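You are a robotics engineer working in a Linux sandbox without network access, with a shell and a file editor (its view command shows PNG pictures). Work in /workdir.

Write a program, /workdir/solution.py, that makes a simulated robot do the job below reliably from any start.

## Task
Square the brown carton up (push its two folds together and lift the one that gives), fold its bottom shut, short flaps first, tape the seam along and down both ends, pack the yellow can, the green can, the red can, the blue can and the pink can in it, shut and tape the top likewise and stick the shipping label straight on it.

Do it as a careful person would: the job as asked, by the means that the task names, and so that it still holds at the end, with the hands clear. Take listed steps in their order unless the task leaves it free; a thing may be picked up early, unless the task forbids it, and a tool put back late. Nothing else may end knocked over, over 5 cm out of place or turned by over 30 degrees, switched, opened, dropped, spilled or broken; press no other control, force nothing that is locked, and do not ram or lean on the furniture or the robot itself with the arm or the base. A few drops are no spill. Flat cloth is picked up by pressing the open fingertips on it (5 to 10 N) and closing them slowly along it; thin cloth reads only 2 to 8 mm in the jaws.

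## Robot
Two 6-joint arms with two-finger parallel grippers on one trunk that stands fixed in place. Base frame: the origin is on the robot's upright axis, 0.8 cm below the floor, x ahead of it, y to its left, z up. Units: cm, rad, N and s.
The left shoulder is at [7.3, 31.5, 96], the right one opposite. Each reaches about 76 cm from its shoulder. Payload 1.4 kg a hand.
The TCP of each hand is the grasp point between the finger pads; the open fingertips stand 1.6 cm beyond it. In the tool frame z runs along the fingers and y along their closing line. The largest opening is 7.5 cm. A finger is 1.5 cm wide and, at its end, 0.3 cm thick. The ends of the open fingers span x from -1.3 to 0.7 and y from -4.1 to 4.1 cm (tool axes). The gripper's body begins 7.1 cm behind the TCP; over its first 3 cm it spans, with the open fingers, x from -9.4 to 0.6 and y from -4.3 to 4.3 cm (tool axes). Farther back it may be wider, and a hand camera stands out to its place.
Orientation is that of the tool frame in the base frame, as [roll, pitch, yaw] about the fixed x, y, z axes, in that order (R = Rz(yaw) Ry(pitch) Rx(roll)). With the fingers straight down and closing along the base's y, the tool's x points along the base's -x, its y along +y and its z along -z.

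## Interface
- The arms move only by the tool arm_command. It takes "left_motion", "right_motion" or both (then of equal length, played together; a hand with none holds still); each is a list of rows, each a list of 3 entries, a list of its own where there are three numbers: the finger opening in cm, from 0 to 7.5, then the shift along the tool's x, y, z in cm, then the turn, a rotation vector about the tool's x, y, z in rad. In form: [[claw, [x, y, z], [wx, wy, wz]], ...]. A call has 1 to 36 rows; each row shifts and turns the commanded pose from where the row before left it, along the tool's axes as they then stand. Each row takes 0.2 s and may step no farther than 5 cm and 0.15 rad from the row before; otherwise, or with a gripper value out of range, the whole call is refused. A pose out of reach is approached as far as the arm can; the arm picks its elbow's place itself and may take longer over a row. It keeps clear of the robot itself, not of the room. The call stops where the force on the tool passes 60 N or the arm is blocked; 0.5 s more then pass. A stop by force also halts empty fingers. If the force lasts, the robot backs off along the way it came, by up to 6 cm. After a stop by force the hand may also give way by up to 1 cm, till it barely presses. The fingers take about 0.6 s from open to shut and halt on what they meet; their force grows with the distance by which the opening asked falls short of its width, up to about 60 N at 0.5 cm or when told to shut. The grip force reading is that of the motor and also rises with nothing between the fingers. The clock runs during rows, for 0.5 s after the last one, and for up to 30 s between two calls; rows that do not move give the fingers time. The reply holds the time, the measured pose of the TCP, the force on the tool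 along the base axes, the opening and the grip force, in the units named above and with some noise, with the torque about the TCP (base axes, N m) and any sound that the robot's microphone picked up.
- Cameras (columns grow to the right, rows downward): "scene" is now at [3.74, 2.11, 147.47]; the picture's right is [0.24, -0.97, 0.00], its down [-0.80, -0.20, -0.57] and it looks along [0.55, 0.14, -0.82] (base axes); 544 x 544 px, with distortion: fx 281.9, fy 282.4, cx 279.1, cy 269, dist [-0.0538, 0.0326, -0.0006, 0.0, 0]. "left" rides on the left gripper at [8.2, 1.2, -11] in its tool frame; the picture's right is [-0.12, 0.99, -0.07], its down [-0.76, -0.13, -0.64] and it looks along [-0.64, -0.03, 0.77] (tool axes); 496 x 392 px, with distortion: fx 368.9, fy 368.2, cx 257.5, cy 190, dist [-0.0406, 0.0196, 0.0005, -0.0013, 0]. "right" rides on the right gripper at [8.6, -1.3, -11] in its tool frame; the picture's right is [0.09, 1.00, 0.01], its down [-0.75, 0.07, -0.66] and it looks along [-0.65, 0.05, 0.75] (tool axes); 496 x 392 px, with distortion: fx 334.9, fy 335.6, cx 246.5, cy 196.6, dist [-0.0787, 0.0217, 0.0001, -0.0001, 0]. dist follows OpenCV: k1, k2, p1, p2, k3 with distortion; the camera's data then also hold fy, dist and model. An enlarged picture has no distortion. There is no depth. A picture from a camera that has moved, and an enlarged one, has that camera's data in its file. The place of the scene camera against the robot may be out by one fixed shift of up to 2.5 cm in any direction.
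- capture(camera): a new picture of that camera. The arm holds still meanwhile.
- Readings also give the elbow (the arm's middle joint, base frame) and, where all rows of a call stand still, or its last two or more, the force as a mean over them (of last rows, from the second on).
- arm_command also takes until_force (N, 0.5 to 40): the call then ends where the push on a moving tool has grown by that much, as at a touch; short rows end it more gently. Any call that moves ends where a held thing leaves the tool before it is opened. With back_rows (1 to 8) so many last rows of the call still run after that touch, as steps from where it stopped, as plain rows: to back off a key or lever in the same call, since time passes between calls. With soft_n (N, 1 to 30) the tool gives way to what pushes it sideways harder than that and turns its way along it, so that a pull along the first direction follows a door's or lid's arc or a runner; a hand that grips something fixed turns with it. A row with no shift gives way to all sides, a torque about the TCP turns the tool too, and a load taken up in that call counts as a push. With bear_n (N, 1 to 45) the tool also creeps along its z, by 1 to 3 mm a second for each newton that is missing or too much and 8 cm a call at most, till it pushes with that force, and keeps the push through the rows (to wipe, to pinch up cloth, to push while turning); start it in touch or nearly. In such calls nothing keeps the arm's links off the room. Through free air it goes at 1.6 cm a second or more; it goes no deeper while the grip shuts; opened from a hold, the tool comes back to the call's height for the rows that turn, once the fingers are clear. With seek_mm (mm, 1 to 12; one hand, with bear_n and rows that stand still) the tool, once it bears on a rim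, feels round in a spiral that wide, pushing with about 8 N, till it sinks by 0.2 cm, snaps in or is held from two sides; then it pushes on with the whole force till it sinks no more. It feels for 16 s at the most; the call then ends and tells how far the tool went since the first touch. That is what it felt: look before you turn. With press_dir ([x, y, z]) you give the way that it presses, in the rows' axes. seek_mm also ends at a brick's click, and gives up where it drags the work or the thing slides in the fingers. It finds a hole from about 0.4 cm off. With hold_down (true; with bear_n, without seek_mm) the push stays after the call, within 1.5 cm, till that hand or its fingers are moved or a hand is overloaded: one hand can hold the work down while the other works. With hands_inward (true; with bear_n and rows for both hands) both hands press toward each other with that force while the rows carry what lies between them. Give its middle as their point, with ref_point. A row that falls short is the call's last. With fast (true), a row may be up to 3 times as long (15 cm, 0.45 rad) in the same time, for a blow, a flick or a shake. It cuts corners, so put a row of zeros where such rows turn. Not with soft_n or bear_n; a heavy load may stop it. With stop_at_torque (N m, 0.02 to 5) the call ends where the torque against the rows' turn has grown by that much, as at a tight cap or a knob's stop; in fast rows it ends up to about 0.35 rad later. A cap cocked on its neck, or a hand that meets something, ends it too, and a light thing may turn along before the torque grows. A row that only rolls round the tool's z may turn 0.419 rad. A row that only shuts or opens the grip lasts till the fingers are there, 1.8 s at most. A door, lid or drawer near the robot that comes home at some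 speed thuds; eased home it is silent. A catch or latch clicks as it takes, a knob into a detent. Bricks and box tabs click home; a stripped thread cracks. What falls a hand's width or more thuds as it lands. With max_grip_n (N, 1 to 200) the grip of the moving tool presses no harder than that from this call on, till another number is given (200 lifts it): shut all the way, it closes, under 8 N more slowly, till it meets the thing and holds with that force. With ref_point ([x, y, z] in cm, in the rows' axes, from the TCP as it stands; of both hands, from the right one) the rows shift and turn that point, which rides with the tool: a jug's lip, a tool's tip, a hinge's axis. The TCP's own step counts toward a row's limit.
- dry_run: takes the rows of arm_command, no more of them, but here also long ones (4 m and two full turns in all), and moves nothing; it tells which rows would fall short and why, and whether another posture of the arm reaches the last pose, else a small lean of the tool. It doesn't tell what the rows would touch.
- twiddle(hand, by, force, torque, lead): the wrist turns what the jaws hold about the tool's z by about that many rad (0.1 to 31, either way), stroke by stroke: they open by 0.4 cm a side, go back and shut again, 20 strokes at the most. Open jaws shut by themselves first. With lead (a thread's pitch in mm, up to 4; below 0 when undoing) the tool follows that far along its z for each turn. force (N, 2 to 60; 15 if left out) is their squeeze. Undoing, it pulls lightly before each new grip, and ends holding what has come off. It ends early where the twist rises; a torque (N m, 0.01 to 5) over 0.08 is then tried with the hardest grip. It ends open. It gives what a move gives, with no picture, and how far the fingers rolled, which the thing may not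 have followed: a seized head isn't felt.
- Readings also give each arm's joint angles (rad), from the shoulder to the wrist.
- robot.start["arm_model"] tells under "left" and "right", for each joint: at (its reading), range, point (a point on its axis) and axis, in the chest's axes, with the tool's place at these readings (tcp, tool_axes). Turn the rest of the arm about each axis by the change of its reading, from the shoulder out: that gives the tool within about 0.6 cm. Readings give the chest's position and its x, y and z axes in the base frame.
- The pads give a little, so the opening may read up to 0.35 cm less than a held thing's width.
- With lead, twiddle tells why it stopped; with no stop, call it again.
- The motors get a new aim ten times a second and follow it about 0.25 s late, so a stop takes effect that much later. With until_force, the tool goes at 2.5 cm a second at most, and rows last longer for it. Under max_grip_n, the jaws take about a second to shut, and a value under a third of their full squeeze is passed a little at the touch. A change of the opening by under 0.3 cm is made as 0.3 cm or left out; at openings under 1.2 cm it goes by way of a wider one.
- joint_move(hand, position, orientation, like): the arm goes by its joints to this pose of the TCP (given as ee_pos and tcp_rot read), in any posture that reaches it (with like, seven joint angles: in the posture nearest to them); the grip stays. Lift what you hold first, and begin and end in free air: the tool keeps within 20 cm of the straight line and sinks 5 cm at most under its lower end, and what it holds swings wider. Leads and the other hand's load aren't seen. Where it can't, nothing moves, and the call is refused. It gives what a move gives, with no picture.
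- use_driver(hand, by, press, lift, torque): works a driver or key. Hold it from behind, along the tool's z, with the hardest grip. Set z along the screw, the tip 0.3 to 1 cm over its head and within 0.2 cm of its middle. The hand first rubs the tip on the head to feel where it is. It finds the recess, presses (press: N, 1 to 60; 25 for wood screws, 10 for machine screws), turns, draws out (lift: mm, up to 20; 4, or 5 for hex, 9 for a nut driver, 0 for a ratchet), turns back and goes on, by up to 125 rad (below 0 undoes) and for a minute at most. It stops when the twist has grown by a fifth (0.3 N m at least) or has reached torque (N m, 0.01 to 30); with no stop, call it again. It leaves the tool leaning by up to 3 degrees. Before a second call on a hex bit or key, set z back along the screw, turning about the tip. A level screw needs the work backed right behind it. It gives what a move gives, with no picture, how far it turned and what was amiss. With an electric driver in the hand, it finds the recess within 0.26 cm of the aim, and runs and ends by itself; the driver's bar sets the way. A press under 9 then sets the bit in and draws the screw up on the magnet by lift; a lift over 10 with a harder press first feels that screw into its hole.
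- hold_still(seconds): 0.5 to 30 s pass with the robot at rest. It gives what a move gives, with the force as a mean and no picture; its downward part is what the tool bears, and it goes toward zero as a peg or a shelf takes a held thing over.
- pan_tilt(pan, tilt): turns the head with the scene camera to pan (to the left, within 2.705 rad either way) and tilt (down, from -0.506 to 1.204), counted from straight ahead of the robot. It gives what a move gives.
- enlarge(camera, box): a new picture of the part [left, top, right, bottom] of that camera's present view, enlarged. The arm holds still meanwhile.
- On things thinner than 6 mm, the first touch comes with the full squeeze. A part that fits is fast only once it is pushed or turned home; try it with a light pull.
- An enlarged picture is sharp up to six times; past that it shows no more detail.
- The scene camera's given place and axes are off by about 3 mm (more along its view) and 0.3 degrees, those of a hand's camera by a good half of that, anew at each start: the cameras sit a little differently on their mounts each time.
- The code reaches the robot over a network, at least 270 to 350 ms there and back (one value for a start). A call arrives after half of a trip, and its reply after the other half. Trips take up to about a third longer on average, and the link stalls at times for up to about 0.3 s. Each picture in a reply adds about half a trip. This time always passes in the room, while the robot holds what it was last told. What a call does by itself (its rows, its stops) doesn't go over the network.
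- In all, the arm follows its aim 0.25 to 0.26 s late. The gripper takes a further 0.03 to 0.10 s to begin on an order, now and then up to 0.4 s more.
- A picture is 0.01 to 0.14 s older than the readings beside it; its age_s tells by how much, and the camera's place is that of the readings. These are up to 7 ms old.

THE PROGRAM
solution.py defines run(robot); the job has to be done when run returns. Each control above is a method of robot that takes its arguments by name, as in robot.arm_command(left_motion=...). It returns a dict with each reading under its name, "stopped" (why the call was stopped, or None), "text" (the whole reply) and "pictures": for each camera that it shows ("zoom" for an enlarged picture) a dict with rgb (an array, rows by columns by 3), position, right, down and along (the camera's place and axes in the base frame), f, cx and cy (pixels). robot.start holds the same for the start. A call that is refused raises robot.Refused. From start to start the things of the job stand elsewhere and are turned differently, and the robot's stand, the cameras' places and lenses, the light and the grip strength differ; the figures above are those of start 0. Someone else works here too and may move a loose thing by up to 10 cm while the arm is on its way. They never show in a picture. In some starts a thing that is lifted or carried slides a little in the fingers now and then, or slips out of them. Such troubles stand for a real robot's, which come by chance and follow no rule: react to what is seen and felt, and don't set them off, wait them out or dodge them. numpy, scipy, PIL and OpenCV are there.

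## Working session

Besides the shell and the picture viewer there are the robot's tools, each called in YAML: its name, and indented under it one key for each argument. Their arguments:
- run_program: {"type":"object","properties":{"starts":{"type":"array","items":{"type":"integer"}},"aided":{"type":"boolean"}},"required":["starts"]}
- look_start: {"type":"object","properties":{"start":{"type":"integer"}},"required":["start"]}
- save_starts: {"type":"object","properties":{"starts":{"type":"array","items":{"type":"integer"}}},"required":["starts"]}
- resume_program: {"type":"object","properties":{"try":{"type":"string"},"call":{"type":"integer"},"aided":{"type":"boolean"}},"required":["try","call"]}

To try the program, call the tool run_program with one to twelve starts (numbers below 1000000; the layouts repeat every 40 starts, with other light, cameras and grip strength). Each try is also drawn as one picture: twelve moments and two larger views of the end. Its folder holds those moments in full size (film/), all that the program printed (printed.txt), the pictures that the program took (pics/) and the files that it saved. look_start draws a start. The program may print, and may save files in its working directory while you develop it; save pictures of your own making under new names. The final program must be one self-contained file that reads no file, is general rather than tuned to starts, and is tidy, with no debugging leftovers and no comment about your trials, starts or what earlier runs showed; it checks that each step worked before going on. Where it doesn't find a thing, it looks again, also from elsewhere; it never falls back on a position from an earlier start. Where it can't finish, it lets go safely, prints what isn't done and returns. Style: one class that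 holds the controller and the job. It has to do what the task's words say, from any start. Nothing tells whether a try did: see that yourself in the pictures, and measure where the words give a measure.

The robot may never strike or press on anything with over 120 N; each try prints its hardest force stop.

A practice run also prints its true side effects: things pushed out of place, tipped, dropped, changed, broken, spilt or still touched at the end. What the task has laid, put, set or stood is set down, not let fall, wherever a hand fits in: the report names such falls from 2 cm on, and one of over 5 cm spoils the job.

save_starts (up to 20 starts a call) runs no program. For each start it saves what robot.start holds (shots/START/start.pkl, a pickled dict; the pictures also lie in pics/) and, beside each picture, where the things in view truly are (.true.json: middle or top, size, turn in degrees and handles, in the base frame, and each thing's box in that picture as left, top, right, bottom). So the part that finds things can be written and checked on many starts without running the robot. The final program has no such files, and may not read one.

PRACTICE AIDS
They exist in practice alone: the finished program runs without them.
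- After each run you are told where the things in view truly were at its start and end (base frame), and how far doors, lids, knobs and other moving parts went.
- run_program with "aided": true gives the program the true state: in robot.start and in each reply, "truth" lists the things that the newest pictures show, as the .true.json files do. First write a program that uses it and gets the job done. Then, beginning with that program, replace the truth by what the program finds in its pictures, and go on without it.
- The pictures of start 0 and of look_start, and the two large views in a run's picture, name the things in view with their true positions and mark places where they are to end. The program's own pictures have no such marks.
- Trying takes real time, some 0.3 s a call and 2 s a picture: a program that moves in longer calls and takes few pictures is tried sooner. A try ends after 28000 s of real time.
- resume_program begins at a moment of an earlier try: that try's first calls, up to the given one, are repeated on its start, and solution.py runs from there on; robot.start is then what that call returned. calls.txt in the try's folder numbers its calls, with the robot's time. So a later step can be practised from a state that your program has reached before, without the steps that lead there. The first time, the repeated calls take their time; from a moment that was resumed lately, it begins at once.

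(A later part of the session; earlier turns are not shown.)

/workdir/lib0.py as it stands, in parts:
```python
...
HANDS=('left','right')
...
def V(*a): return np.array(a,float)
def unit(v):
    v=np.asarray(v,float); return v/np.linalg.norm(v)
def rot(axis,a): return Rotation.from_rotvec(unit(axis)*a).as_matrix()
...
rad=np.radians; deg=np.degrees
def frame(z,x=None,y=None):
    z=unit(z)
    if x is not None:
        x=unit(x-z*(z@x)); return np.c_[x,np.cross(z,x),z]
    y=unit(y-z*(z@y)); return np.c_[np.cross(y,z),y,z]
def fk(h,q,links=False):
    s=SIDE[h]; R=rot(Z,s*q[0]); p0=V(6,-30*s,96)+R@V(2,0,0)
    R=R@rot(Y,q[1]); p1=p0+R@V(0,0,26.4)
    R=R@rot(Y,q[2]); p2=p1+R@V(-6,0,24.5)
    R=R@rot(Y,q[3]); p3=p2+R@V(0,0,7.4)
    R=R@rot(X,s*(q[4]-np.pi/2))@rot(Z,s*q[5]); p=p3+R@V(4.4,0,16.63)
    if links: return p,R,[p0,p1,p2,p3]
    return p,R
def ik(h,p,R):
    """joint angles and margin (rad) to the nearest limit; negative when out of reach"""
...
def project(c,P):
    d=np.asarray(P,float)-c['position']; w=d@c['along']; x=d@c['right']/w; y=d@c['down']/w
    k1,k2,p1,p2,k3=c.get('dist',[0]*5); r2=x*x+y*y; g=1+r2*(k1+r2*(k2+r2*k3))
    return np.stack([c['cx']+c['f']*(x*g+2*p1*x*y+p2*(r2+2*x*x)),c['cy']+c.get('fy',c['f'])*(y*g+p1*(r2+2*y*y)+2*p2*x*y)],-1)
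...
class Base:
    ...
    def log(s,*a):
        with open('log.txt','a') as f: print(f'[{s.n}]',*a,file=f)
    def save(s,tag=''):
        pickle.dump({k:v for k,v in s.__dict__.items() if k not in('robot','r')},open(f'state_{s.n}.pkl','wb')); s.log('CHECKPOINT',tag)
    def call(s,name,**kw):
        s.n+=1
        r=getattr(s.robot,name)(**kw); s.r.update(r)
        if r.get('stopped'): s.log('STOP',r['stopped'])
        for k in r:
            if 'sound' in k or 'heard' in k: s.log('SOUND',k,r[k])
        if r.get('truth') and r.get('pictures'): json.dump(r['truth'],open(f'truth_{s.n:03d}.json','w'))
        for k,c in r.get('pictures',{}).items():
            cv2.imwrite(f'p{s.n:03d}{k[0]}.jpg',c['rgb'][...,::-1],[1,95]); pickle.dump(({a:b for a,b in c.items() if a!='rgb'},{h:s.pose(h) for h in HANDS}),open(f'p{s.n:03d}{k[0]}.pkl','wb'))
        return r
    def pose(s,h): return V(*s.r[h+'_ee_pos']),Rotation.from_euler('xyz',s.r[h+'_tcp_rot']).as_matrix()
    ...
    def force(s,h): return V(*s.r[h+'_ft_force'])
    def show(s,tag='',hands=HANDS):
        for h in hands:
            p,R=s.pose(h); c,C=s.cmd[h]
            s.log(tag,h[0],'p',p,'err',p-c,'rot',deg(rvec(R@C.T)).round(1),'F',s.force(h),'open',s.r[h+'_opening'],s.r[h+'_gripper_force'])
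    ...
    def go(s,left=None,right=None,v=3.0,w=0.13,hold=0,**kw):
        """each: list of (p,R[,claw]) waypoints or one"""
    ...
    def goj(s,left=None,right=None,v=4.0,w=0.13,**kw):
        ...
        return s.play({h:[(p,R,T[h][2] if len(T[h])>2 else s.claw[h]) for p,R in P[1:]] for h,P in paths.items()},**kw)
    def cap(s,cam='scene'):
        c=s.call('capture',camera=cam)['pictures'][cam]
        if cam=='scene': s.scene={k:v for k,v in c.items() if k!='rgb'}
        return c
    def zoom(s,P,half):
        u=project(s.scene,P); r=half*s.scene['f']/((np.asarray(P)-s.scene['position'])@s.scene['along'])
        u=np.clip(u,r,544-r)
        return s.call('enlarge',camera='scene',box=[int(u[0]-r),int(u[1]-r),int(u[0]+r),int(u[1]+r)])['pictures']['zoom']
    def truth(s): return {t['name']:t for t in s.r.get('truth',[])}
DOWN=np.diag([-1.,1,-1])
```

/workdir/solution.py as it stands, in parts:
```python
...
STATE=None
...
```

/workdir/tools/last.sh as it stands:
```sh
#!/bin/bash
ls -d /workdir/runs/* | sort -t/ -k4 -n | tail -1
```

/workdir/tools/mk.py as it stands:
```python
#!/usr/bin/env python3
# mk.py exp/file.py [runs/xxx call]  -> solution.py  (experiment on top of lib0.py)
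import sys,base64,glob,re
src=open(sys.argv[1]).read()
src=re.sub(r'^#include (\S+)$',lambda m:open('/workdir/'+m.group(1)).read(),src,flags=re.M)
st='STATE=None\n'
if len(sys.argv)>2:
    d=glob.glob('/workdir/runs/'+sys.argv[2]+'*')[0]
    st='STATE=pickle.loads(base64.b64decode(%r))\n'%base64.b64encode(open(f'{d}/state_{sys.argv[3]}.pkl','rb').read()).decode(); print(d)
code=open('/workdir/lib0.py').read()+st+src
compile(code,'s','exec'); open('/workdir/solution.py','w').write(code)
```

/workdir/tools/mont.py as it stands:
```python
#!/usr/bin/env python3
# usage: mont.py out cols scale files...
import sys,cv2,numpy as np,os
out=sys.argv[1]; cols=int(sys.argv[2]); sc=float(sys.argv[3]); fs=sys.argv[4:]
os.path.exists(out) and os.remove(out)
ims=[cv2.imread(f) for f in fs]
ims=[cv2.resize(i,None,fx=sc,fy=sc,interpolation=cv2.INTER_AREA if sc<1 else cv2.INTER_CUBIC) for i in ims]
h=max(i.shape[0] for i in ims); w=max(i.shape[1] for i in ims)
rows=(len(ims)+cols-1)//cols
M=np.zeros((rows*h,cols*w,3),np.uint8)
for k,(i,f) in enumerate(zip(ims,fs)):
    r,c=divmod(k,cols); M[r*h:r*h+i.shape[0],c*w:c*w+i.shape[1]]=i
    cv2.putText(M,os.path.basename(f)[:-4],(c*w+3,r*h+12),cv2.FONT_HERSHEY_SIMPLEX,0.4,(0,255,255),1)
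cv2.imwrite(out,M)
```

View /tmp/a.png

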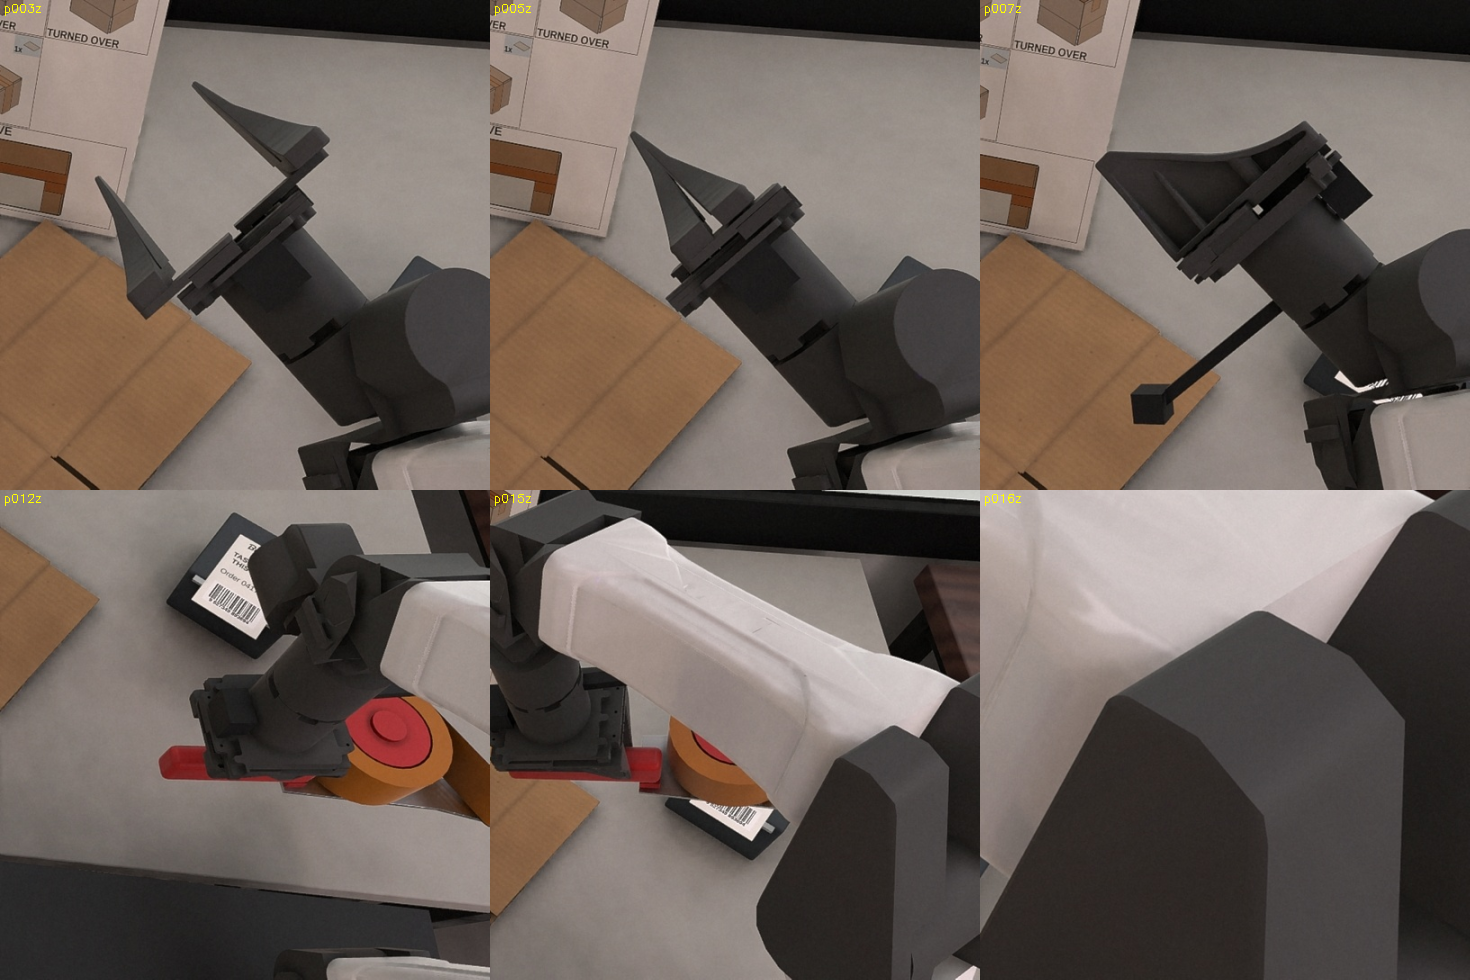

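```bash
cd /workdir; python3 - <<'E'
s=open('lib0.py').read()
s=s.replace("""        for k in r:
            if 'sound' in k or 'heard' in k: s.log('SOUND',k,r[k])
""","""        for l in r['text'].split('\\n'):
            if l and not l.startswith(('t:','left_','right_','chest','head','left joints','right joints','stopped')) and 'times; it has' not in l: s.log('TEXT',l)
""")
s=s.replace("    def cap(s","""    def jm(s,h,p,R):
        r=s.call('joint_move',hand=h,position=[float(a) for a in p],orientation=Rotation.from_matrix(R).as_euler('xyz').tolist())
        s.cmd[h]=(np.asarray(p,float),R) if not r['stopped'] else s.pose(h)
        return r
    def view_pose(s,h,target,d,dist,off=0.25):
        \"\"\"tool pose whose camera sees target along d from dist, a little above the picture's middle\"\"\"
        cp=V(8.4,0,-11); ca=rot(Y,off)@V(-0.645,0,0.76); best=None; d=unit(d)
        for a in np.arange(0,6.28,0.1):
            R=rot(d,a)@frame(d,x=V(0.3,0.9,0.1))@frame(ca,y=Y).T; p=target-d*dist-R@cp; m=ik(h,p,R)[1]
            low=min((p+R@v)[2] for v in (V(0,0,2),V(-9,5,-7),V(-9,-5,-7),cp))
            m=min(m,(low-target[2]-2)/10)
            if best is None or m>best[0]: best=(m,p,R)
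        s.log('view margin',best[0]); return best[1:]
    def cap(s""")
open('lib0.py','w').write(s)
E
cat > exp/e03.py <<'E'
def run(robot):
    s=Base(robot,STATE); R=('right',); T=s.truth()
    g=T['red tape gun']; ex=rot(Z,rad(g['yaw']))@X; ey=np.cross(Z,ex); N=V(*g['centre'])+13.3*ex-4.5*ey
    l=T['shipping label']; lx=rot(Z,rad(l['yaw']))@X; L=V(*l['centre'])
    for P,d,dist in ((N,-Z,24),(N,-Z-0.9*ey,26),(N,-Z-0.9*ex,26),(L,-0.5*Z+lx,32)):
        try:
            s.jm('right',*s.view_pose('right',P,d,dist)); s.show('v',R); c=s.cap('right'); u=project(c,P); r=70 if P is N else 100
            s.call('enlarge',camera='right',box=[int(max(0,u[0]-r*1.25)),int(max(0,u[1]-r)),int(u[0]+r*1.25),int(u[1]+r)])
        except robot.Refused as e: s.log('REF',e)
E
tools/mk.py exp/e03.py
```

```text
(no output)
```

run_program:
  starts: [14]
  aided: true

```text
start 14: the program ran to its end; ended at 9 s after 10 calls; force stops 0; side effects: none; picture: runs/006_start14/film.png
truly, at the start (base frame, cm): brown carton middle [49.0, 7.0, 75.0], turned -85.0 degrees; yellow can middle [49.8, 36.6, 79.2], turned 68.0 degrees; brown carton inside top [44.1, 6.6, 82.7], turned -85.0 degrees; green can middle [34.9, 44.8, 79.2], turned -22.0 degrees; red can middle [54.7, 22.9, 79.2], turned -141.0 degrees; blue can middle [22.3, 40.4, 79.2], turned -94.0 degrees; pink can middle [31.1, 25.6, 79.2], turned 150.0 degrees; shipping label middle [50.2, -36.9, 82.3], turned -90.0 degrees; red tape gun middle [33.2, -34.5, 77.7], turned -94.0 degrees; label feeder middle [52.8, -36.9, 78.6], turned -90.0 degrees; brown carton right bottom flap middle [41.6, -11.7, 75.3], turned to -0.0 degrees (shut 90.0, open 0.0); brown carton back bottom flap middle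 [40.9, -8.7, 75.9], turned to 0.0 degrees (shut 90.0, open 0.0); brown carton right wall middle [50.5, -11.0, 75.3], turned to 2.0 degrees (shut 90.0, open 0.0); brown carton back wall middle [50.3, -8.0, 75.9], turned to 178.0 degrees (shut 90.0, open 0.0)
truly, at the end (base frame, cm): brown carton middle [49.0, 7.0, 75.0], turned -85.0 degrees; yellow can middle [49.8, 36.6, 79.2], turned 68.0 degrees; brown carton inside top [44.1, 6.6, 82.7], turned -85.0 degrees; green can middle [34.9, 44.8, 79.2], turned -22.0 degrees; red can middle [54.7, 22.9, 79.2], turned -141.0 degrees; blue can middle [22.3, 40.4, 79.2], turned -94.0 degrees; pink can middle [31.1, 25.6, 79.2], turned 150.0 degrees; shipping label middle [50.2, -36.9, 82.3], turned -90.0 degrees; red tape gun middle [33.2, -34.5, 77.7], turned -94.0 degrees; label feeder middle [52.8, -36.9, 78.6], turned -90.0 degrees
truly, parts that move: brown carton right bottom flap turns from 90 (shut) to 0 (open) degrees: -0 at the start, -0 to -0 on the way, -0 at the end; brown carton back bottom flap turns from 90 (shut) to 0 (open) degrees: 0 at the start, 0 to 0 on the way, 0 at the end; brown carton right wall turns from 90 (shut) to 0 (open) degrees: 2 at the start, 2 to 2 on the way, 2 at the end; brown carton back wall turns from 90 (shut) to 0 (open) degrees: 178 at the start, 178 to 178 on the way, 178 at the end
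```

```bash
cd /workdir; d=$(tools/last.sh); cat $d/log.txt; tools/mont.py /tmp/a.png 2 1.1 $d/p*z.jpg
```

```text
[0] view margin 0.6633463301446341
[1] v r p [ 25.54 -49.25  88.33] err [ 0.08 -0.37  0.2 ] rot [-1.3 -0.1  0.6] F [-0.2  0.5  2. ] open 7.49 0.0
[2] TEXT taken
[3] view margin 0.06355183021369948
[4] v r p [ 35.43 -45.31  87.59] err [-0.19  0.1   0.07] rot [ 0.4 -0.6 -0.7] F [-7.2  0.5  0.1] open 7.49 0.2
[5] TEXT taken
[6] view margin 0.2008031205740466
[7] v r p [ 24.51 -55.59  87.3 ] err [ 0.02 -0.1   0.3 ] rot [-2.   0.1  0.6] F [-1.1  6.8  1.6] open 7.49 0.1
[8] TEXT taken
[9] view margin -0.051240160251427636
[10] REF it found no way there; nothing moved
```

View /tmp/a.png

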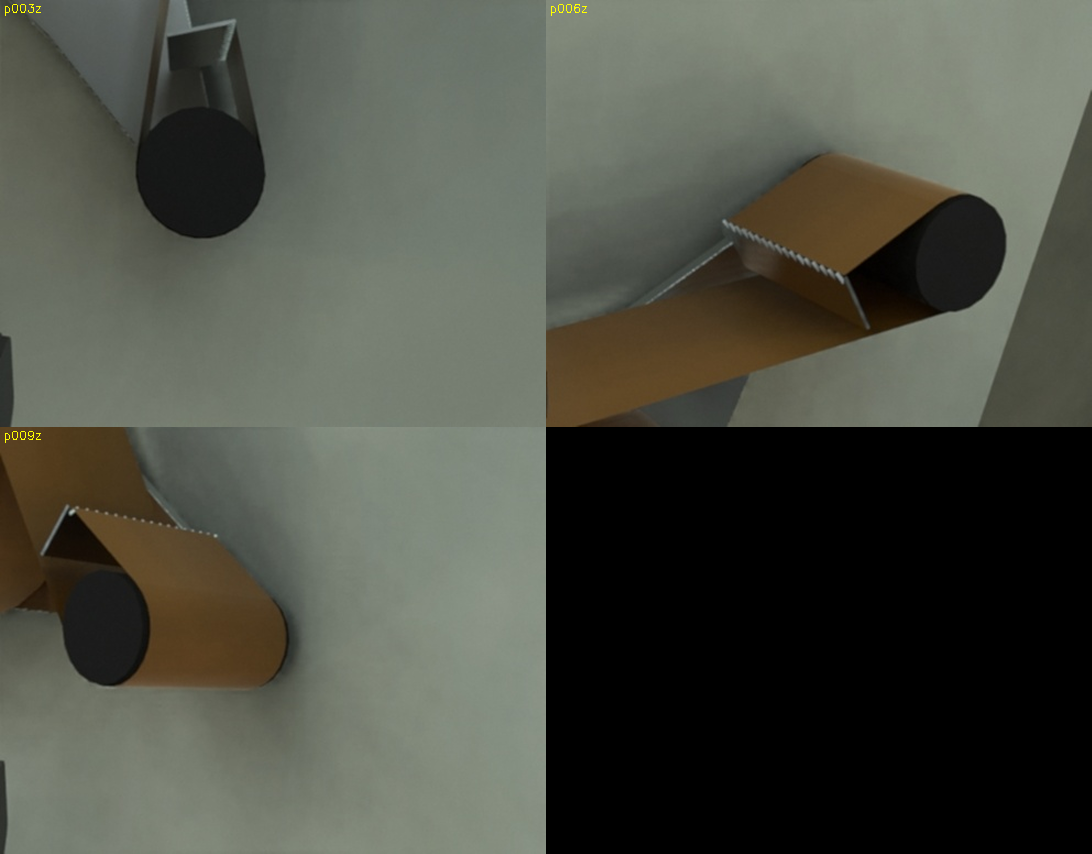

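```bash
cd /workdir; sed -i "s/'right joints','stopped'))/'right joints','stopped','taken'))/" lib0.py; python3 - <<'E'
s=open('lib0.py').read()
s=s.replace("    def truth(s)","""    def snap(s,tag='',P=None,half=26):
        c=s.cap() if P is None else s.zoom(P,half); T=s.truth()
        b=T.get('brown carton'); i=T.get('brown carton inside')
        s.log(tag,{''.join(w[:2] for w in k.split()[2:4]):t['now'] for k,t in T.items() if 'now' in t},b and (b['centre'],b['yaw'],b['tilt']),i and i['top'])
        return c
    def truth(s)""")
open('lib0.py','w').write(s)
E
cat > exp/e04.py <<'E'
def run(robot):
    s=Base(robot,STATE); T=s.truth()
    b=T['brown carton']; ex=rot(Z,rad(b['yaw']))@X; ey=np.cross(Z,ex); C=V(*b['centre'][:2],b['foot_top_z'][0]); s.C,s.ex,s.ey=C,ex,ey
    a=rad(45); zr=-ex*np.cos(a)-Z*np.sin(a); zl=ex*np.cos(a)-Z*np.sin(a)
    Rr=frame(zr,x=-ey); Rl=frame(zl,x=-ey)
    r=lambda x,z:(C+x*ex+z*Z-1.6*zr,Rr,0); l=lambda x,z:(C+x*ex+z*Z-1.6*zl,Rl,0)
    s.goj(left=l(-13,12),right=r(28,12)); s.go(left=l(-12.5,-0.4),right=r(27.5,-0.4),v=1.5); s.show('down'); M=C+6*ex+6*Z
    s.go(left=l(-10.2,-0.4),right=r(24,-0.2),v=0.5); s.show('push'); s.snap('push',M)
    arc=lambda R,t:r(10.5+R*np.cos(rad(t)),R*np.sin(rad(t)))
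    s.go(right=[arc(13.3,t) for t in (5,10,15,20)],v=0.7); s.show('a20'); s.snap('a20',M)
    s.save()
    for top in (60,90,120,140):
        s.go(right=[arc(12,t) for t in range(30,top+1,10)],v=1.2); s.show('a%d'%top); s.snap('held',M)
        s.go(right=[arc(12,t) for t in range(top,19,-10)],v=1.2); s.snap('free',M)
    s.call('hold_still',seconds=10); s.snap('10 s later',M)
E
tools/mk.py exp/e04.py
```

```text
(no output)
```

run_program:
  starts: [18]
  aided: true

```text
start 18: the program ran to its end; ended at 62 s after 24 calls; force stops 0; side effects: none; picture: runs/007_start18/film.png
truly, at the start (base frame, cm): brown carton middle [42.5, 0.7, 73.6], turned -96.0 degrees; yellow can middle [58.5, 15.8, 77.7], turned 12.0 degrees; brown carton inside top [37.6, 1.2, 81.3], turned -96.0 degrees; green can middle [29.7, 30.5, 77.7], turned 168.0 degrees; red can middle [50.8, 28.5, 77.7], turned -164.0 degrees; blue can middle [43.2, 36.8, 77.7], turned 90.0 degrees; pink can middle [58.2, 24.2, 77.7], turned -165.0 degrees; shipping label middle [49.8, -45.8, 80.9], turned -96.0 degrees; red tape gun middle [33.6, -42.0, 76.3], turned -100.0 degrees; label feeder middle [52.3, -46.0, 77.2], turned -96.0 degrees; brown carton right bottom flap middle [31.7, -16.3, 73.9], turned to -0.0 degrees (shut 90.0, open 0.0); brown carton right wall middle [40.7, -17.2, 73.9], turned to 2.0 degrees (shut 90.0, open 0.0); brown carton back bottom flap middle [31.6, -13.2, 74.5], turned to 0.0 degrees (shut 90.0, open 0.0); brown carton back wall middle [41.0, -14.2, 74.5], turned to 178.0 degrees (shut 90.0, open 0.0); brown carton right top flap middle [49.6, -18.1, 73.9], turned to -0.0 degrees (shut 90.0, open 0.0); brown carton back top flap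 middle [50.3, -15.2, 74.5], turned to 0.0 degrees (shut 90.0, open 0.0)
truly, at the end (base frame, cm): brown carton middle [42.7, 2.3, 73.6], turned -97.0 degrees; yellow can middle [58.5, 15.8, 77.7], turned 12.0 degrees; brown carton inside top [37.7, 2.9, 81.3], turned -97.0 degrees; green can middle [29.7, 30.5, 77.7], turned 168.0 degrees; red can middle [50.8, 28.5, 77.7], turned -164.0 degrees; blue can middle [43.2, 36.8, 77.7], turned 90.0 degrees; pink can middle [58.2, 24.2, 77.7], turned -165.0 degrees; shipping label middle [49.8, -45.8, 80.9], turned -96.0 degrees; brown carton right wall middle [40.4, -15.6, 73.9], turned to 2.0 degrees (shut 90.0, open 0.0); brown carton left wall middle [43.0, 5.3, 74.3], turned to 2.0 degrees (shut 90.0, open 0.0); brown carton back wall middle [40.8, -12.6, 74.5], turned to 178.0 degrees (shut 90.0, open 0.0); brown carton right top flap middle [49.3, -16.7, 73.9], turned to -0.0 degrees (shut 90.0, open 0.0); brown carton left top flap middle [52.0, 4.2, 74.3], turned to 0.0 degrees (shut 90.0, open 0.0); brown carton left bottom flap middle [34.1, 6.4, 74.3], turned to 0.0 degrees (shut 90.0, open 0.0); brown carton back top flap middle [50.1, -13.7, 74.5], turned to 0.0 degrees (shut 90.0, open 0.0); brown carton back bottom flap middle [31.5, -11.4, 74.5], turned to 0.0 degrees (shut 90.0, open 0.0)
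truly, parts that move: brown carton right bottom flap turns from 90 (shut) to 0 (open) degrees: -0 at the start, -0 to -0 on the way, -0 at the end; brown carton right wall turns from 90 (shut) to 0 (open) degrees: 2 at the start, 2 to 2 on the way, 2 at the end; brown carton back bottom flap turns from 90 (shut) to 0 (open) degrees: 0 at the start, 0 to 0 on the way, 0 at the end; brown carton back wall turns from 90 (shut) to 0 (open) degrees: 178 at the start, 178 to 178 on the way, 178 at the end; brown carton right top flap turns from 90 (shut) to 0 (open) degrees: -0 at the start, -0 to -0 on the way, -0 at the end; brown carton back top flap turns from 90 (shut) to 0 (open) degrees: 0 at the start, 0 to 0 on the way, 0 at the end; brown carton left wall turns from 90 (shut) to 0 (open) degrees: 2 at the start, 2 to 2 on the way, 2 at the end; brown carton left bottom flap turns from 90 (shut) to 0 (open) degrees: 0 at the start, 0 to 0 on the way, 0 at the end
```

```bash
cd /workdir; d=$(tools/last.sh); cat $d/log.txt; tools/mont.py /tmp/a.png 4 0.6 $d/p*z.jpg
```

```text
[2] down l p [44.32 14.63 75.39] err [0.4  0.37 1.26] rot [ 0.4 -0.8  0.2] F [-5.   1.7  7.3] open 0.0 38.7
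[2] down r p [ 39.55 -28.11  74.65] err [ 0.04 -0.34  0.52] rot [-0.4 -0.2  0. ] F [-4.2 -1.   6. ] open 0.0 38.1
[3] push l p [44.53 13.98 75.42] err [0.85 2.01 1.29] rot [0.6 0.4 2.2] F [3.2 8.6 6. ] open 0.0 38.5
[3] push r p [ 40.42 -25.71  74.74] err [ 0.55 -1.42  0.41] rot [-1.3 -0.7 -1.3] F [  4.  -10.7   2.5] open 0.0 39.0
[4] push {'riwa': 2.0, 'lewa': 2.0, 'bawa': 178.0, 'rito': -0.0, 'ribo': -0.0, 'leto': 0.0, 'lebo': 0.0, 'bato': 0.0} ([42.5, 0.7, 73.6], -96.0, 0) [37.6, 1.3, 81.3]
[5] a20 l p [44.52 13.96 75.42] err [0.84 1.99 1.29] rot [0.6 0.4 2.2] F [3.7 8.7 5.7] open 0.0 38.5
[5] a20 r p [ 40.07 -23.65  78.52] err [ 0.09 -0.35 -0.56] rot [-1.  -0.1  0.1] F [ 3.  -1.4 -2.3] open 0.0 38.3
[6] a20 {'lewa': 2.0, 'riwa': 2.0, 'bawa': 178.0, 'rito': -0.0, 'leto': 0.0, 'lebo': 0.0, 'ribo': -0.0, 'bato': 0.0} ([42.7, 2.3, 73.6], -97.0, 0) [37.7, 2.9, 81.3]
[6] CHECKPOINT 
[7] a60 l p [44.52 13.96 75.42] err [0.84 1.99 1.29] rot [0.6 0.4 2.2] F [3.  8.6 4.9] open 0.0 38.5
[7] a60 r p [ 40.48 -17.05  84.46] err [-0.18 -0.22 -0.46] rot [-0.3  0.6  0. ] F [ 0.4 -1.5 -2.1] open 0.0 38.0
[8] held {'lewa': 2.0, 'riwa': 2.0, 'bawa': 178.0, 'leto': 0.0, 'lebo': 0.0, 'rito': -0.0, 'bato': 0.0, 'ribo': -0.0} ([42.7, 2.3, 73.6], -97.0, 0) [37.7, 2.9, 81.3]
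[10] free {'riwa': 2.0, 'lewa': 2.0, 'bawa': 178.0, 'rito': -0.0, 'leto': 0.0, 'ribo': -0.0, 'lebo': 0.0, 'bato': 0.0} ([42.7, 2.3, 73.6], -97.0, 0) [37.7, 2.9, 81.3]
[11] a90 l p [44.52 13.95 75.42] err [0.84 1.98 1.29] rot [0.6 0.4 2.2] F [3.3 8.1 6.6] open 0.0 38.3
[11] a90 r p [ 40.62 -11.09  86.  ] err [-0.66 -0.22 -0.53] rot [0.2 1.6 0.2] F [-0.9 -0.8 -3. ] open 0.0 38.2
[12] held {'lewa': 2.0, 'bawa': 178.0, 'leto': 0.0, 'riwa': 2.0, 'lebo': 0.0, 'babo': 0.0, 'bato': 0.0, 'frto': 0.0} ([42.7, 2.3, 73.6], -97.0, 0) [37.7, 2.9, 81.3]
[14] free {'riwa': 2.0, 'lewa': 2.0, 'bawa': 178.0, 'rito': -0.0, 'leto': 0.0, 'ribo': -0.0, 'lebo': 0.0, 'bato': 0.0} ([42.7, 2.3, 73.6], -97.0, 0) [37.7, 2.9, 81.3]
[15] a120 l p [44.52 13.95 75.42] err [0.84 1.98 1.29] rot [0.6 0.4 2.2] F [3.6 8.9 6. ] open 0.0 38.1
[15] a120 r p [41.49 -5.18 85.23] err [-0.42 -0.28  0.31] rot [0.2 0.3 0.2] F [-8.6 -3.5  2.1] open 0.0 38.5
[16] held {'lewa': 2.0, 'leto': 0.0, 'bawa': 178.0, 'lebo': 0.0, 'riwa': 2.0, 'frto': 0.0, 'bato': 0.0, 'frbo': 0.0} ([42.7, 2.3, 73.6], -97.0, 0) [37.7, 2.9, 81.3]
[18] free {'riwa': 2.0, 'lewa': 2.0, 'bawa': 178.0, 'rito': -0.0, 'leto': 0.0, 'ribo': -0.0, 'lebo': 0.0, 'bato': 0.0} ([42.7, 2.3, 73.6], -97.0, 0) [37.7, 2.9, 81.3]
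[19] a140 l p [44.52 13.95 75.42] err [0.84 1.98 1.29] rot [0.6 0.4 2.2] F [3.5 8.6 5.4] open 0.0 38.0
[19] a140 r p [41.94 -1.94 82.62] err [-0.31 -0.21  0.38] rot [0.2 0.3 0.3] F [-5.9 -2.1  2.5] open 0.0 38.3
[20] held {'lewa': 2.0, 'leto': 0.0, 'bawa': 178.0, 'lebo': 0.0, 'frto': 0.0, 'frbo': 0.0, 'riwa': 2.0, 'bato': 0.0} ([42.7, 2.3, 73.6], -97.0, 0) [37.7, 2.9, 81.3]
[22] free {'riwa': 2.0, 'lewa': 2.0, 'bawa': 178.0, 'rito': -0.0, 'leto': 0.0, 'ribo': -0.0, 'lebo': 0.0, 'bato': 0.0} ([42.7, 2.3, 73.6], -97.0, 0) [37.7, 2.9, 81.3]
[24] 10 s later {'riwa': 2.0, 'lewa': 2.0, 'bawa': 178.0, 'rito': -0.0, 'leto': 0.0, 'ribo': -0.0, 'lebo': 0.0, 'bato': 0.0} ([42.7, 2.3, 73.6], -97.0, 0) [37.7, 2.9, 81.3]
```

View /tmp/a.png

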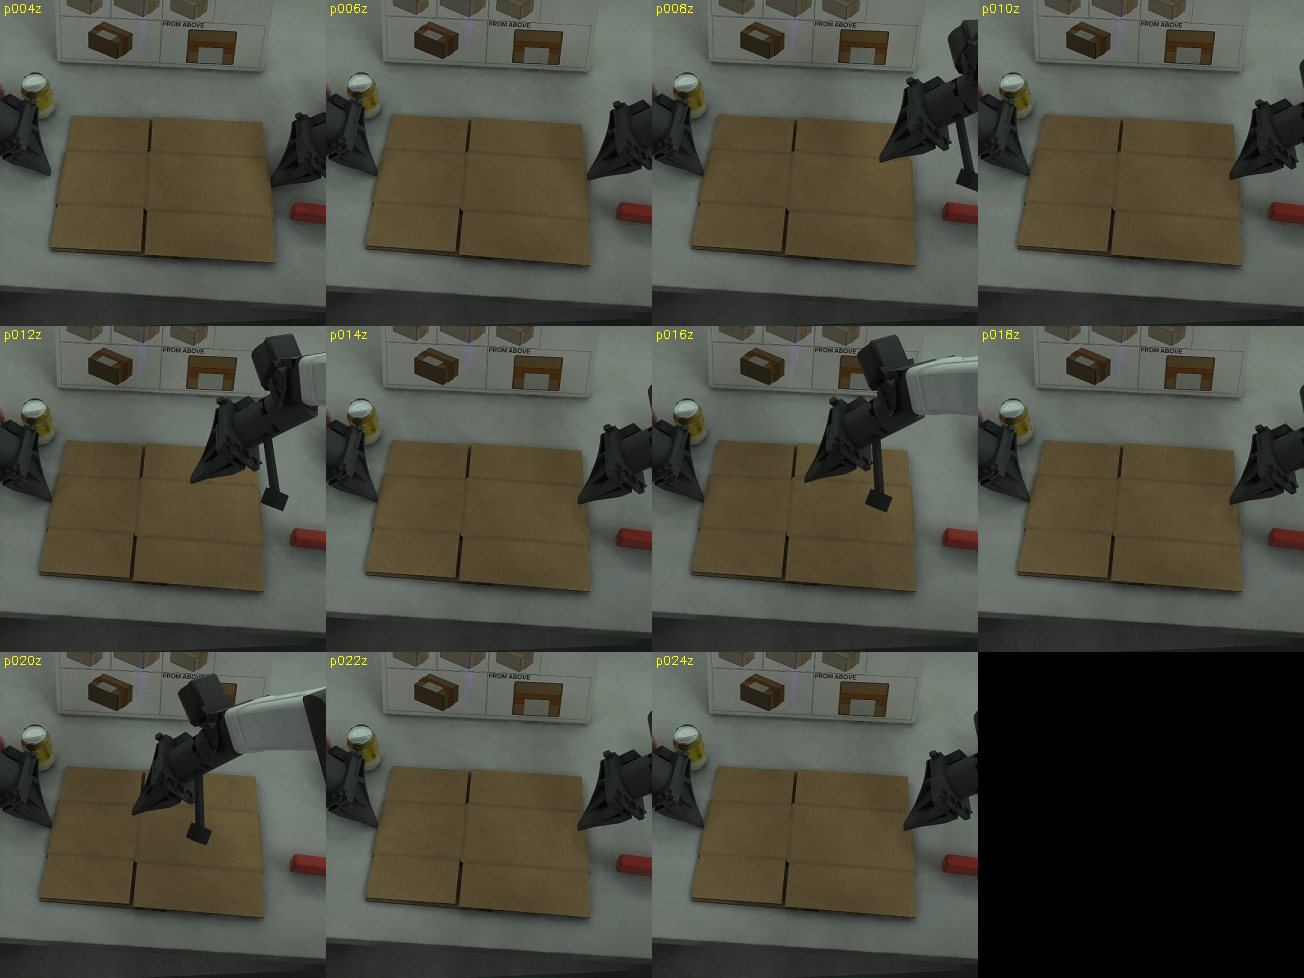

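```bash
cd /workdir; cat > exp/e04.py <<'E'
def run(robot):
    s=Base(robot,STATE); T=s.truth()
    b=T['brown carton']; ex=rot(Z,rad(b['yaw']))@X; ey=np.cross(Z,ex); C=V(*b['centre'][:2],b['foot_top_z'][0]); s.C,s.ex,s.ey=C,ex,ey
    a=rad(45); zr=-ex*np.cos(a)-Z*np.sin(a); zl=ex*np.cos(a)-Z*np.sin(a)
    Rr=frame(zr,x=-ey); Rl=frame(zl,x=-ey)
    dl=dr=0
    r=lambda x,z:(C+x*ex+(z+dr)*Z-1.6*zr,Rr,0); l=lambda x,z:(C+x*ex+(z+dl)*Z-1.6*zl,Rl,0)
    s.goj(left=l(-13,12),right=r(28,12)); s.go(left=l(-12.5,-0.8),right=r(27.5,-0.8),v=1.5); s.show('down'); M=C+6*ex+6*Z
    dl=s.pose('left')[0][2]-l(0,0)[0][2]; dr=s.pose('right')[0][2]-r(0,0)[0][2]
    s.go(left=[l(-12.5,0),l(-10,0)],right=[r(27.5,0.1),r(25,0.1)],v=0.5); s.show('push')
    s.go(left=[l(-10,-1)],right=[r(22.5,0.1)],v=0.5); s.show('push'); s.snap('push',M)
    arc=lambda R,t:r(10.5+R*np.cos(rad(t)),R*np.sin(rad(t)))
    s.go(right=[arc(12,t) for t in (5,10,15,20)],v=0.7); s.show('a20'); s.snap('a20',M)
    s.save()
    for top in (60,90,120,140):
        s.go(right=[arc(12,t) for t in range(30,top+1,10)],v=1.2); s.show('a%d'%top,['right']); s.snap('held',M)
        s.go(right=[arc(12,t) for t in range(top,19,-10)],v=1.2); s.snap('free',M)
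    s.call('hold_still',seconds=10); s.snap('10 s later',M)
E
tools/mk.py exp/e04.py
```

```text
(no output)
```

run_program:
  starts: [18]
  aided: true

```text
start 18: the program ran to its end; ended at 64 s after 25 calls; force stops 0; side effects: the hand isn't clear of order box; picture: runs/008_start18/film.png
truly, at the start (base frame, cm): brown carton middle [42.5, 0.7, 73.6], turned -96.0 degrees; yellow can middle [58.5, 15.8, 77.7], turned 12.0 degrees; brown carton inside top [37.6, 1.2, 81.3], turned -96.0 degrees; green can middle [29.7, 30.5, 77.7], turned 168.0 degrees; red can middle [50.8, 28.5, 77.7], turned -164.0 degrees; blue can middle [43.2, 36.8, 77.7], turned 90.0 degrees; pink can middle [58.2, 24.2, 77.7], turned -165.0 degrees; shipping label middle [49.8, -45.8, 80.9], turned -96.0 degrees; red tape gun middle [33.6, -42.0, 76.3], turned -100.0 degrees; label feeder middle [52.3, -46.0, 77.2], turned -96.0 degrees; brown carton right bottom flap middle [31.7, -16.3, 73.9], turned to -0.0 degrees (shut 90.0, open 0.0); brown carton right wall middle [40.7, -17.2, 73.9], turned to 2.0 degrees (shut 90.0, open 0.0); brown carton back bottom flap middle [31.6, -13.2, 74.5], turned to 0.0 degrees (shut 90.0, open 0.0); brown carton back wall middle [41.0, -14.2, 74.5], turned to 178.0 degrees (shut 90.0, open 0.0); brown carton right top flap middle [49.6, -18.1, 73.9], turned to -0.0 degrees (shut 90.0, open 0.0); brown carton back top flap middle [50.3, -15.2, 74.5], turned to 0.0 degrees (shut 90.0, open 0.0)
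truly, at the end (base frame, cm): brown carton middle [43.5, 4.6, 73.6], turned -98.0 degrees; yellow can middle [58.6, 16.1, 77.7], turned 11.0 degrees; brown carton inside top [38.6, 5.3, 81.3], turned -98.0 degrees; green can middle [29.7, 30.5, 77.7], turned 168.0 degrees; red can middle [50.8, 28.5, 77.7], turned -164.0 degrees; blue can middle [43.2, 36.8, 77.7], turned 90.0 degrees; pink can middle [58.2, 24.2, 77.7], turned -165.0 degrees; shipping label middle [49.8, -45.8, 80.9], turned -96.0 degrees; brown carton left wall middle [43.9, 7.6, 74.3], turned to 2.0 degrees (shut 90.0, open 0.0); brown carton right wall middle [41.0, -13.2, 73.9], turned to 2.0 degrees (shut 90.0, open 0.0); brown carton left bottom flap middle [35.0, 8.8, 74.2], turned to 0.2 degrees (shut 90.0, open 0.0); brown carton left top flap middle [52.8, 6.3, 74.2], turned to 0.2 degrees (shut 90.0, open 0.0); brown carton back wall middle [41.4, -10.2, 74.5], turned to 178.0 degrees (shut 90.0, open 0.0); brown carton front bottom flap middle [34.2, 5.9, 73.6], turned to -0.0 degrees (shut 90.0, open 0.0); brown carton front top flap middle [52.8, 3.3, 73.6], turned to -0.0 degrees (shut 90.0, open 0.0); brown carton back top flap middle [50.7, -11.6, 74.5], turned to 0.3 degrees (shut 90.0, open 0.0)
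truly, parts that move: brown carton right bottom flap turns from 90 (shut) to 0 (open) degrees: -0 at the start, -0 to 0.1 on the way, 0.1 at the end; brown carton right wall turns from 90 (shut) to 0 (open) degrees: 2 at the start, 2 to 2 on the way, 2 at the end; brown carton back bottom flap turns from 90 (shut) to 0 (open) degrees: 0 at the start, 0 to 0.3 on the way, 0.3 at the end; brown carton back wall turns from 90 (shut) to 0 (open) degrees: 178 at the start, 178 to 178 on the way, 178 at the end; brown carton right top flap turns from 90 (shut) to 0 (open) degrees: -0 at the start, -0 to 0.1 on the way, 0.1 at the end; brown carton back top flap turns from 90 (shut) to 0 (open) degrees: 0 at the start, 0 to 0.3 on the way, 0.3 at the end; brown carton left wall turns from 90 (shut) to 0 (open) degrees: 2 at the start, 2 to 2 on the way, 2 at the end; brown carton left bottom flap turns from 90 (shut) to 0 (open) degrees: 0 at the start, 0 to 0.2 on the way, 0.2 at the end
```

```bash
cd /workdir; d=$(tools/last.sh); cat $d/log.txt | sed -E "s/'[a-z]{4}': -?0.0,? ?//g"; tools/mont.py /tmp/a.png 4 0.5 $d/p*z.jpg
```

```text
[2] down l p [44.33 14.72 75.37] err [0.41 0.46 1.64] rot [ 0.4 -0.7  0.3] F [-3.6  2.8  7.9] open 0.0 38.7
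[2] down r p [ 39.53 -28.2   74.62] err [ 0.02 -0.43  0.89] rot [-0.4 -0.2  0. ] F [-5.6  0.2  7.2] open 0.0 38.1
[3] push l p [44.14 12.9  75.5 ] err [0.48 1.13 0.13] rot [0.6 0.2 1. ] F [2.6 6.8 5.3] open 0.0 38.5
[3] push r p [ 40.02 -26.31  74.75] err [ 0.25 -1.02  0.03] rot [-0.8 -0.  -0.7] F [ 3.6 -6.8  0.2] open 0.0 39.0
[4] push l p [44.16 12.86 75.44] err [0.5  1.09 1.07] rot [0.6 0.1 1. ] F [-0.2  4.   5.5] open 0.0 38.8
[4] push r p [ 40.34 -24.9   74.8 ] err [ 0.31 -2.1   0.08] rot [-1.8  0.1 -1.6] F [  2.4 -11.3   3.4] open 0.0 38.5
[5] push {'riwa': 2.0, 'lewa': 2.0, 'bawa': 178.0, } ([42.7, 1.4, 73.6], -96.0, 0) [37.8, 1.9, 81.3]
[6] a20 l p [44.17 12.87 75.45] err [0.51 1.1  1.08] rot [0.6 0.1 1. ] F [-0.9  5.   5.6] open 0.0 37.9
[6] a20 r p [ 40.3  -24.63  77.26] err [ 0.19 -2.55 -1.46] rot [-4.8 -0.9 -0.6] F [ 2.1 -8.8 -2.2] open 0.0 37.9
[7] a20 {'lewa': 2.0, 'riwa': 2.0, 'bawa': 178.0, } ([43.2, 1.4, 74.3], -97.0, 4) [38.3, 2.5, 81.9]
[7] CHECKPOINT 
[8] a60 r p [ 41.25 -21.95  82.89] err [ 0.59 -5.12 -2.12] rot [-10.4  -1.2  -2.7] F [  0.6 -17.1   0.5] open 0.0 37.8
[9] held {'lewa': 2.0, 'riwa': 2.0, 'bawa': 178.0, } ([43.7, 3.1, 75.9], -96.0, 12) [39.0, 5.3, 83.4]
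[11] free {'lewa': 2.0, 'riwa': 2.0, 'bawa': 178.0, } ([43.4, 3.0, 74.7], -98.0, 6) [38.6, 4.4, 82.3]
[12] a90 r p [ 41.85 -19.56  83.18] err [ 0.57 -8.69 -3.44] rot [-18.2   0.   -5.6] F [ -2.1 -26.2   3.4] open 0.0 38.5
[13] held {'lewa': 2.0, 'riwa': 2.0, 'bawa': 178.0, } ([44.0, 5.0, 75.9], -96.0, 13) [39.2, 7.2, 83.4]
[15] free {'lewa': 2.0, 'riwa': 2.0, 'lebo': 0.2, 'leto': 0.2, 'bawa': 178.0, 'rito': 0.1, 'ribo': 0.1, } ([43.5, 4.6, 73.6], -98.0, 0) [38.6, 5.3, 81.3]
[16] a120 r p [41.57 -5.2  85.34] err [-0.34 -0.3   0.33] rot [0.3 0.2 0.2] F [-4.8 -1.1  1.1] open 0.0 38.4
[17] held {'lewa': 2.0, 'bawa': 178.0, 'lebo': 0.2, 'leto': 0.2, 'riwa': 2.0, 'babo': 0.3, 'bato': 0.3, } ([43.5, 4.6, 73.6], -98.0, 0) [38.6, 5.3, 81.3]
[19] free {'lewa': 2.0, 'riwa': 2.0, 'lebo': 0.2, 'leto': 0.2, 'bawa': 178.0, 'rito': 0.1, 'ribo': 0.1, } ([43.5, 4.6, 73.6], -98.0, 0) [38.6, 5.3, 81.3]
[20] a140 r p [41.94 -2.03 82.61] err [-0.31 -0.3   0.28] rot [0.2 0.3 0.3] F [-5.3 -2.5  2. ] open 0.0 38.7
[21] held {'lewa': 2.0, 'bawa': 178.0, 'lebo': 0.2, 'leto': 0.2, 'riwa': 2.0, 'babo': 0.3, 'bato': 0.3} ([43.5, 4.6, 73.6], -98.0, 0) [38.6, 5.3, 81.3]
[23] free {'lewa': 2.0, 'riwa': 2.0, 'lebo': 0.2, 'leto': 0.2, 'bawa': 178.0, 'rito': 0.1, 'ribo': 0.1, } ([43.5, 4.6, 73.6], -98.0, 0) [38.6, 5.3, 81.3]
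[25] 10 s later {'lewa': 2.0, 'riwa': 2.0, 'lebo': 0.2, 'leto': 0.2, 'bawa': 178.0, 'rito': 0.1, 'ribo': 0.1, } ([43.5, 4.6, 73.6], -98.0, 0) [38.6, 5.3, 81.3]
```

```bash
cd /workdir; cat > exp/e05.py <<'E'
def run(robot):
    s=Base(robot,STATE); rng=np.random.default_rng(0); D=[]
    def rec(tag):
        for h in HANDS: D.append((tag,h,ik(h,*s.cmd[h])[0],ik(h,*s.pose(h))[0],s.force(h),V(*s.r[h+'_wrist_torque'])))
    for base in (V(0,0.3,1.6,1.0,1.57,0),V(0,0.9,1.2,0.0,1.57,0.9),V(0,0.1,2.3,-0.6,1.9,-0.9)):
        s.goj(**{h:fk(h,base)+(0,) for h in HANDS}); rec('base')
        for i in range(8):
            s.goj(**{h:fk(h,base+rng.uniform(-1,1,6)*V(.12,.1,.12,.2,.2,.2)) for h in HANDS},v=[1,4][i%2]); rec('free')
    z=s.truth()['brown carton']['foot_top_z'][0]
    for tz in (V(0,0,-1),V(1,0,-1),V(0,1,-1)):
        R=frame(tz,x=-X); P=V(42,-20,z+1)-1.6*R[:,2]
        s.goj(right=(P+8*Z,R))
        for d in (1,-1,-2,-3,-4,-5,-4,-3,-2,-1,1):
            s.go(right=(P+d*Z,R),v=1,hold=2); rec('press')
        s.go(right=(P+8*Z,R))
    pickle.dump(D,open('D.pkl','wb'))
E
tools/mk.py exp/e05.py
```

```text
(no output)
```

run_program:
  starts: [18]
  aided: true

```text
start 18: the program ran to its end; ended at 129 s after 66 calls; force stops 0; side effects: none; picture: runs/009_start18/film.png
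truly, at the start (base frame, cm): brown carton middle [42.5, 0.7, 73.6], turned -96.0 degrees; yellow can middle [58.5, 15.8, 77.7], turned 12.0 degrees; brown carton inside top [37.6, 1.2, 81.3], turned -96.0 degrees; green can middle [29.7, 30.5, 77.7], turned 168.0 degrees; red can middle [50.8, 28.5, 77.7], turned -164.0 degrees; blue can middle [43.2, 36.8, 77.7], turned 90.0 degrees; pink can middle [58.2, 24.2, 77.7], turned -165.0 degrees; shipping label middle [49.8, -45.8, 80.9], turned -96.0 degrees; red tape gun middle [33.6, -42.0, 76.3], turned -100.0 degrees; label feeder middle [52.3, -46.0, 77.2], turned -96.0 degrees; brown carton right bottom flap middle [31.7, -16.3, 73.9], turned to -0.0 degrees (shut 90.0, open 0.0); brown carton right wall middle [40.7, -17.2, 73.9], turned to 2.0 degrees (shut 90.0, open 0.0); brown carton back bottom flap middle [31.6, -13.2, 74.5], turned to 0.0 degrees (shut 90.0, open 0.0); brown carton back wall middle [41.0, -14.2, 74.5], turned to 178.0 degrees (shut 90.0, open 0.0); brown carton right top flap middle [49.6, -18.1, 73.9], turned to -0.0 degrees (shut 90.0, open 0.0); brown carton back top flap middle [50.3, -15.2, 74.5], turned to 0.0 degrees (shut 90.0, open 0.0)
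truly, at the end (base frame, cm): brown carton middle [45.3, 1.7, 73.6], turned -114.0 degrees; yellow can middle [58.5, 15.8, 77.7], turned 12.0 degrees; brown carton inside top [40.8, 3.7, 81.3], turned -114.0 degrees; green can middle [29.7, 30.5, 77.7], turned 168.0 degrees; red can middle [50.8, 28.5, 77.7], turned -164.0 degrees; blue can middle [43.2, 36.8, 77.7], turned 90.0 degrees; pink can middle [58.2, 24.2, 77.7], turned -165.0 degrees; shipping label middle [49.8, -45.8, 80.9], turned -96.0 degrees; brown carton right top flap middle [46.3, -18.4, 73.9], turned to 0.1 degrees (shut 90.0, open 0.0); brown carton right wall middle [38.1, -14.8, 73.9], turned to 2.0 degrees (shut 90.0, open 0.0); brown carton back top flap middle [47.9, -15.8, 74.5], turned to 0.3 degrees (shut 90.0, open 0.0); brown carton back wall middle [39.3, -12.0, 74.5], turned to 178.0 degrees (shut 90.0, open 0.0); brown carton back bottom flap middle [30.7, -8.3, 74.5], turned to 0.4 degrees (shut 90.0, open 0.0); brown carton front top flap middle [53.9, -2.1, 73.6], turned to 0.1 degrees (shut 90.0, open 0.0); red tape gun middle [33.6, -42.0, 76.3], turned -100.0 degrees; brown carton left top flap middle [54.8, 0.9, 74.3], turned to 0.0 degrees (shut 90.0, open 0.0)
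truly, parts that move: brown carton right bottom flap turns from 90 (shut) to 0 (open) degrees: -0 at the start, -0 to -0 on the way, -0 at the end; brown carton right wall turns from 90 (shut) to 0 (open) degrees: 2 at the start, 2 to 2 on the way, 2 at the end; brown carton back bottom flap turns from 90 (shut) to 0 (open) degrees: 0 at the start, 0 to 0.5 on the way, 0.4 at the end; brown carton back wall turns from 90 (shut) to 0 (open) degrees: 178 at the start, 178 to 178 on the way, 178 at the end; brown carton right top flap turns from 90 (shut) to 0 (open) degrees: -0 at the start, -0 to 0.1 on the way, 0.1 at the end; brown carton back top flap turns from 90 (shut) to 0 (open) degrees: 0 at the start, 0 to 0.3 on the way, 0.3 at the end; brown carton left wall turns from 90 (shut) to 0 (open) degrees: 2 at the start, 2 to 2 on the way, 2 at the end; brown carton left top flap turns from 90 (shut) to 0 (open) degrees: 0 at the start, 0 to 0 on the way, 0 at the end
```

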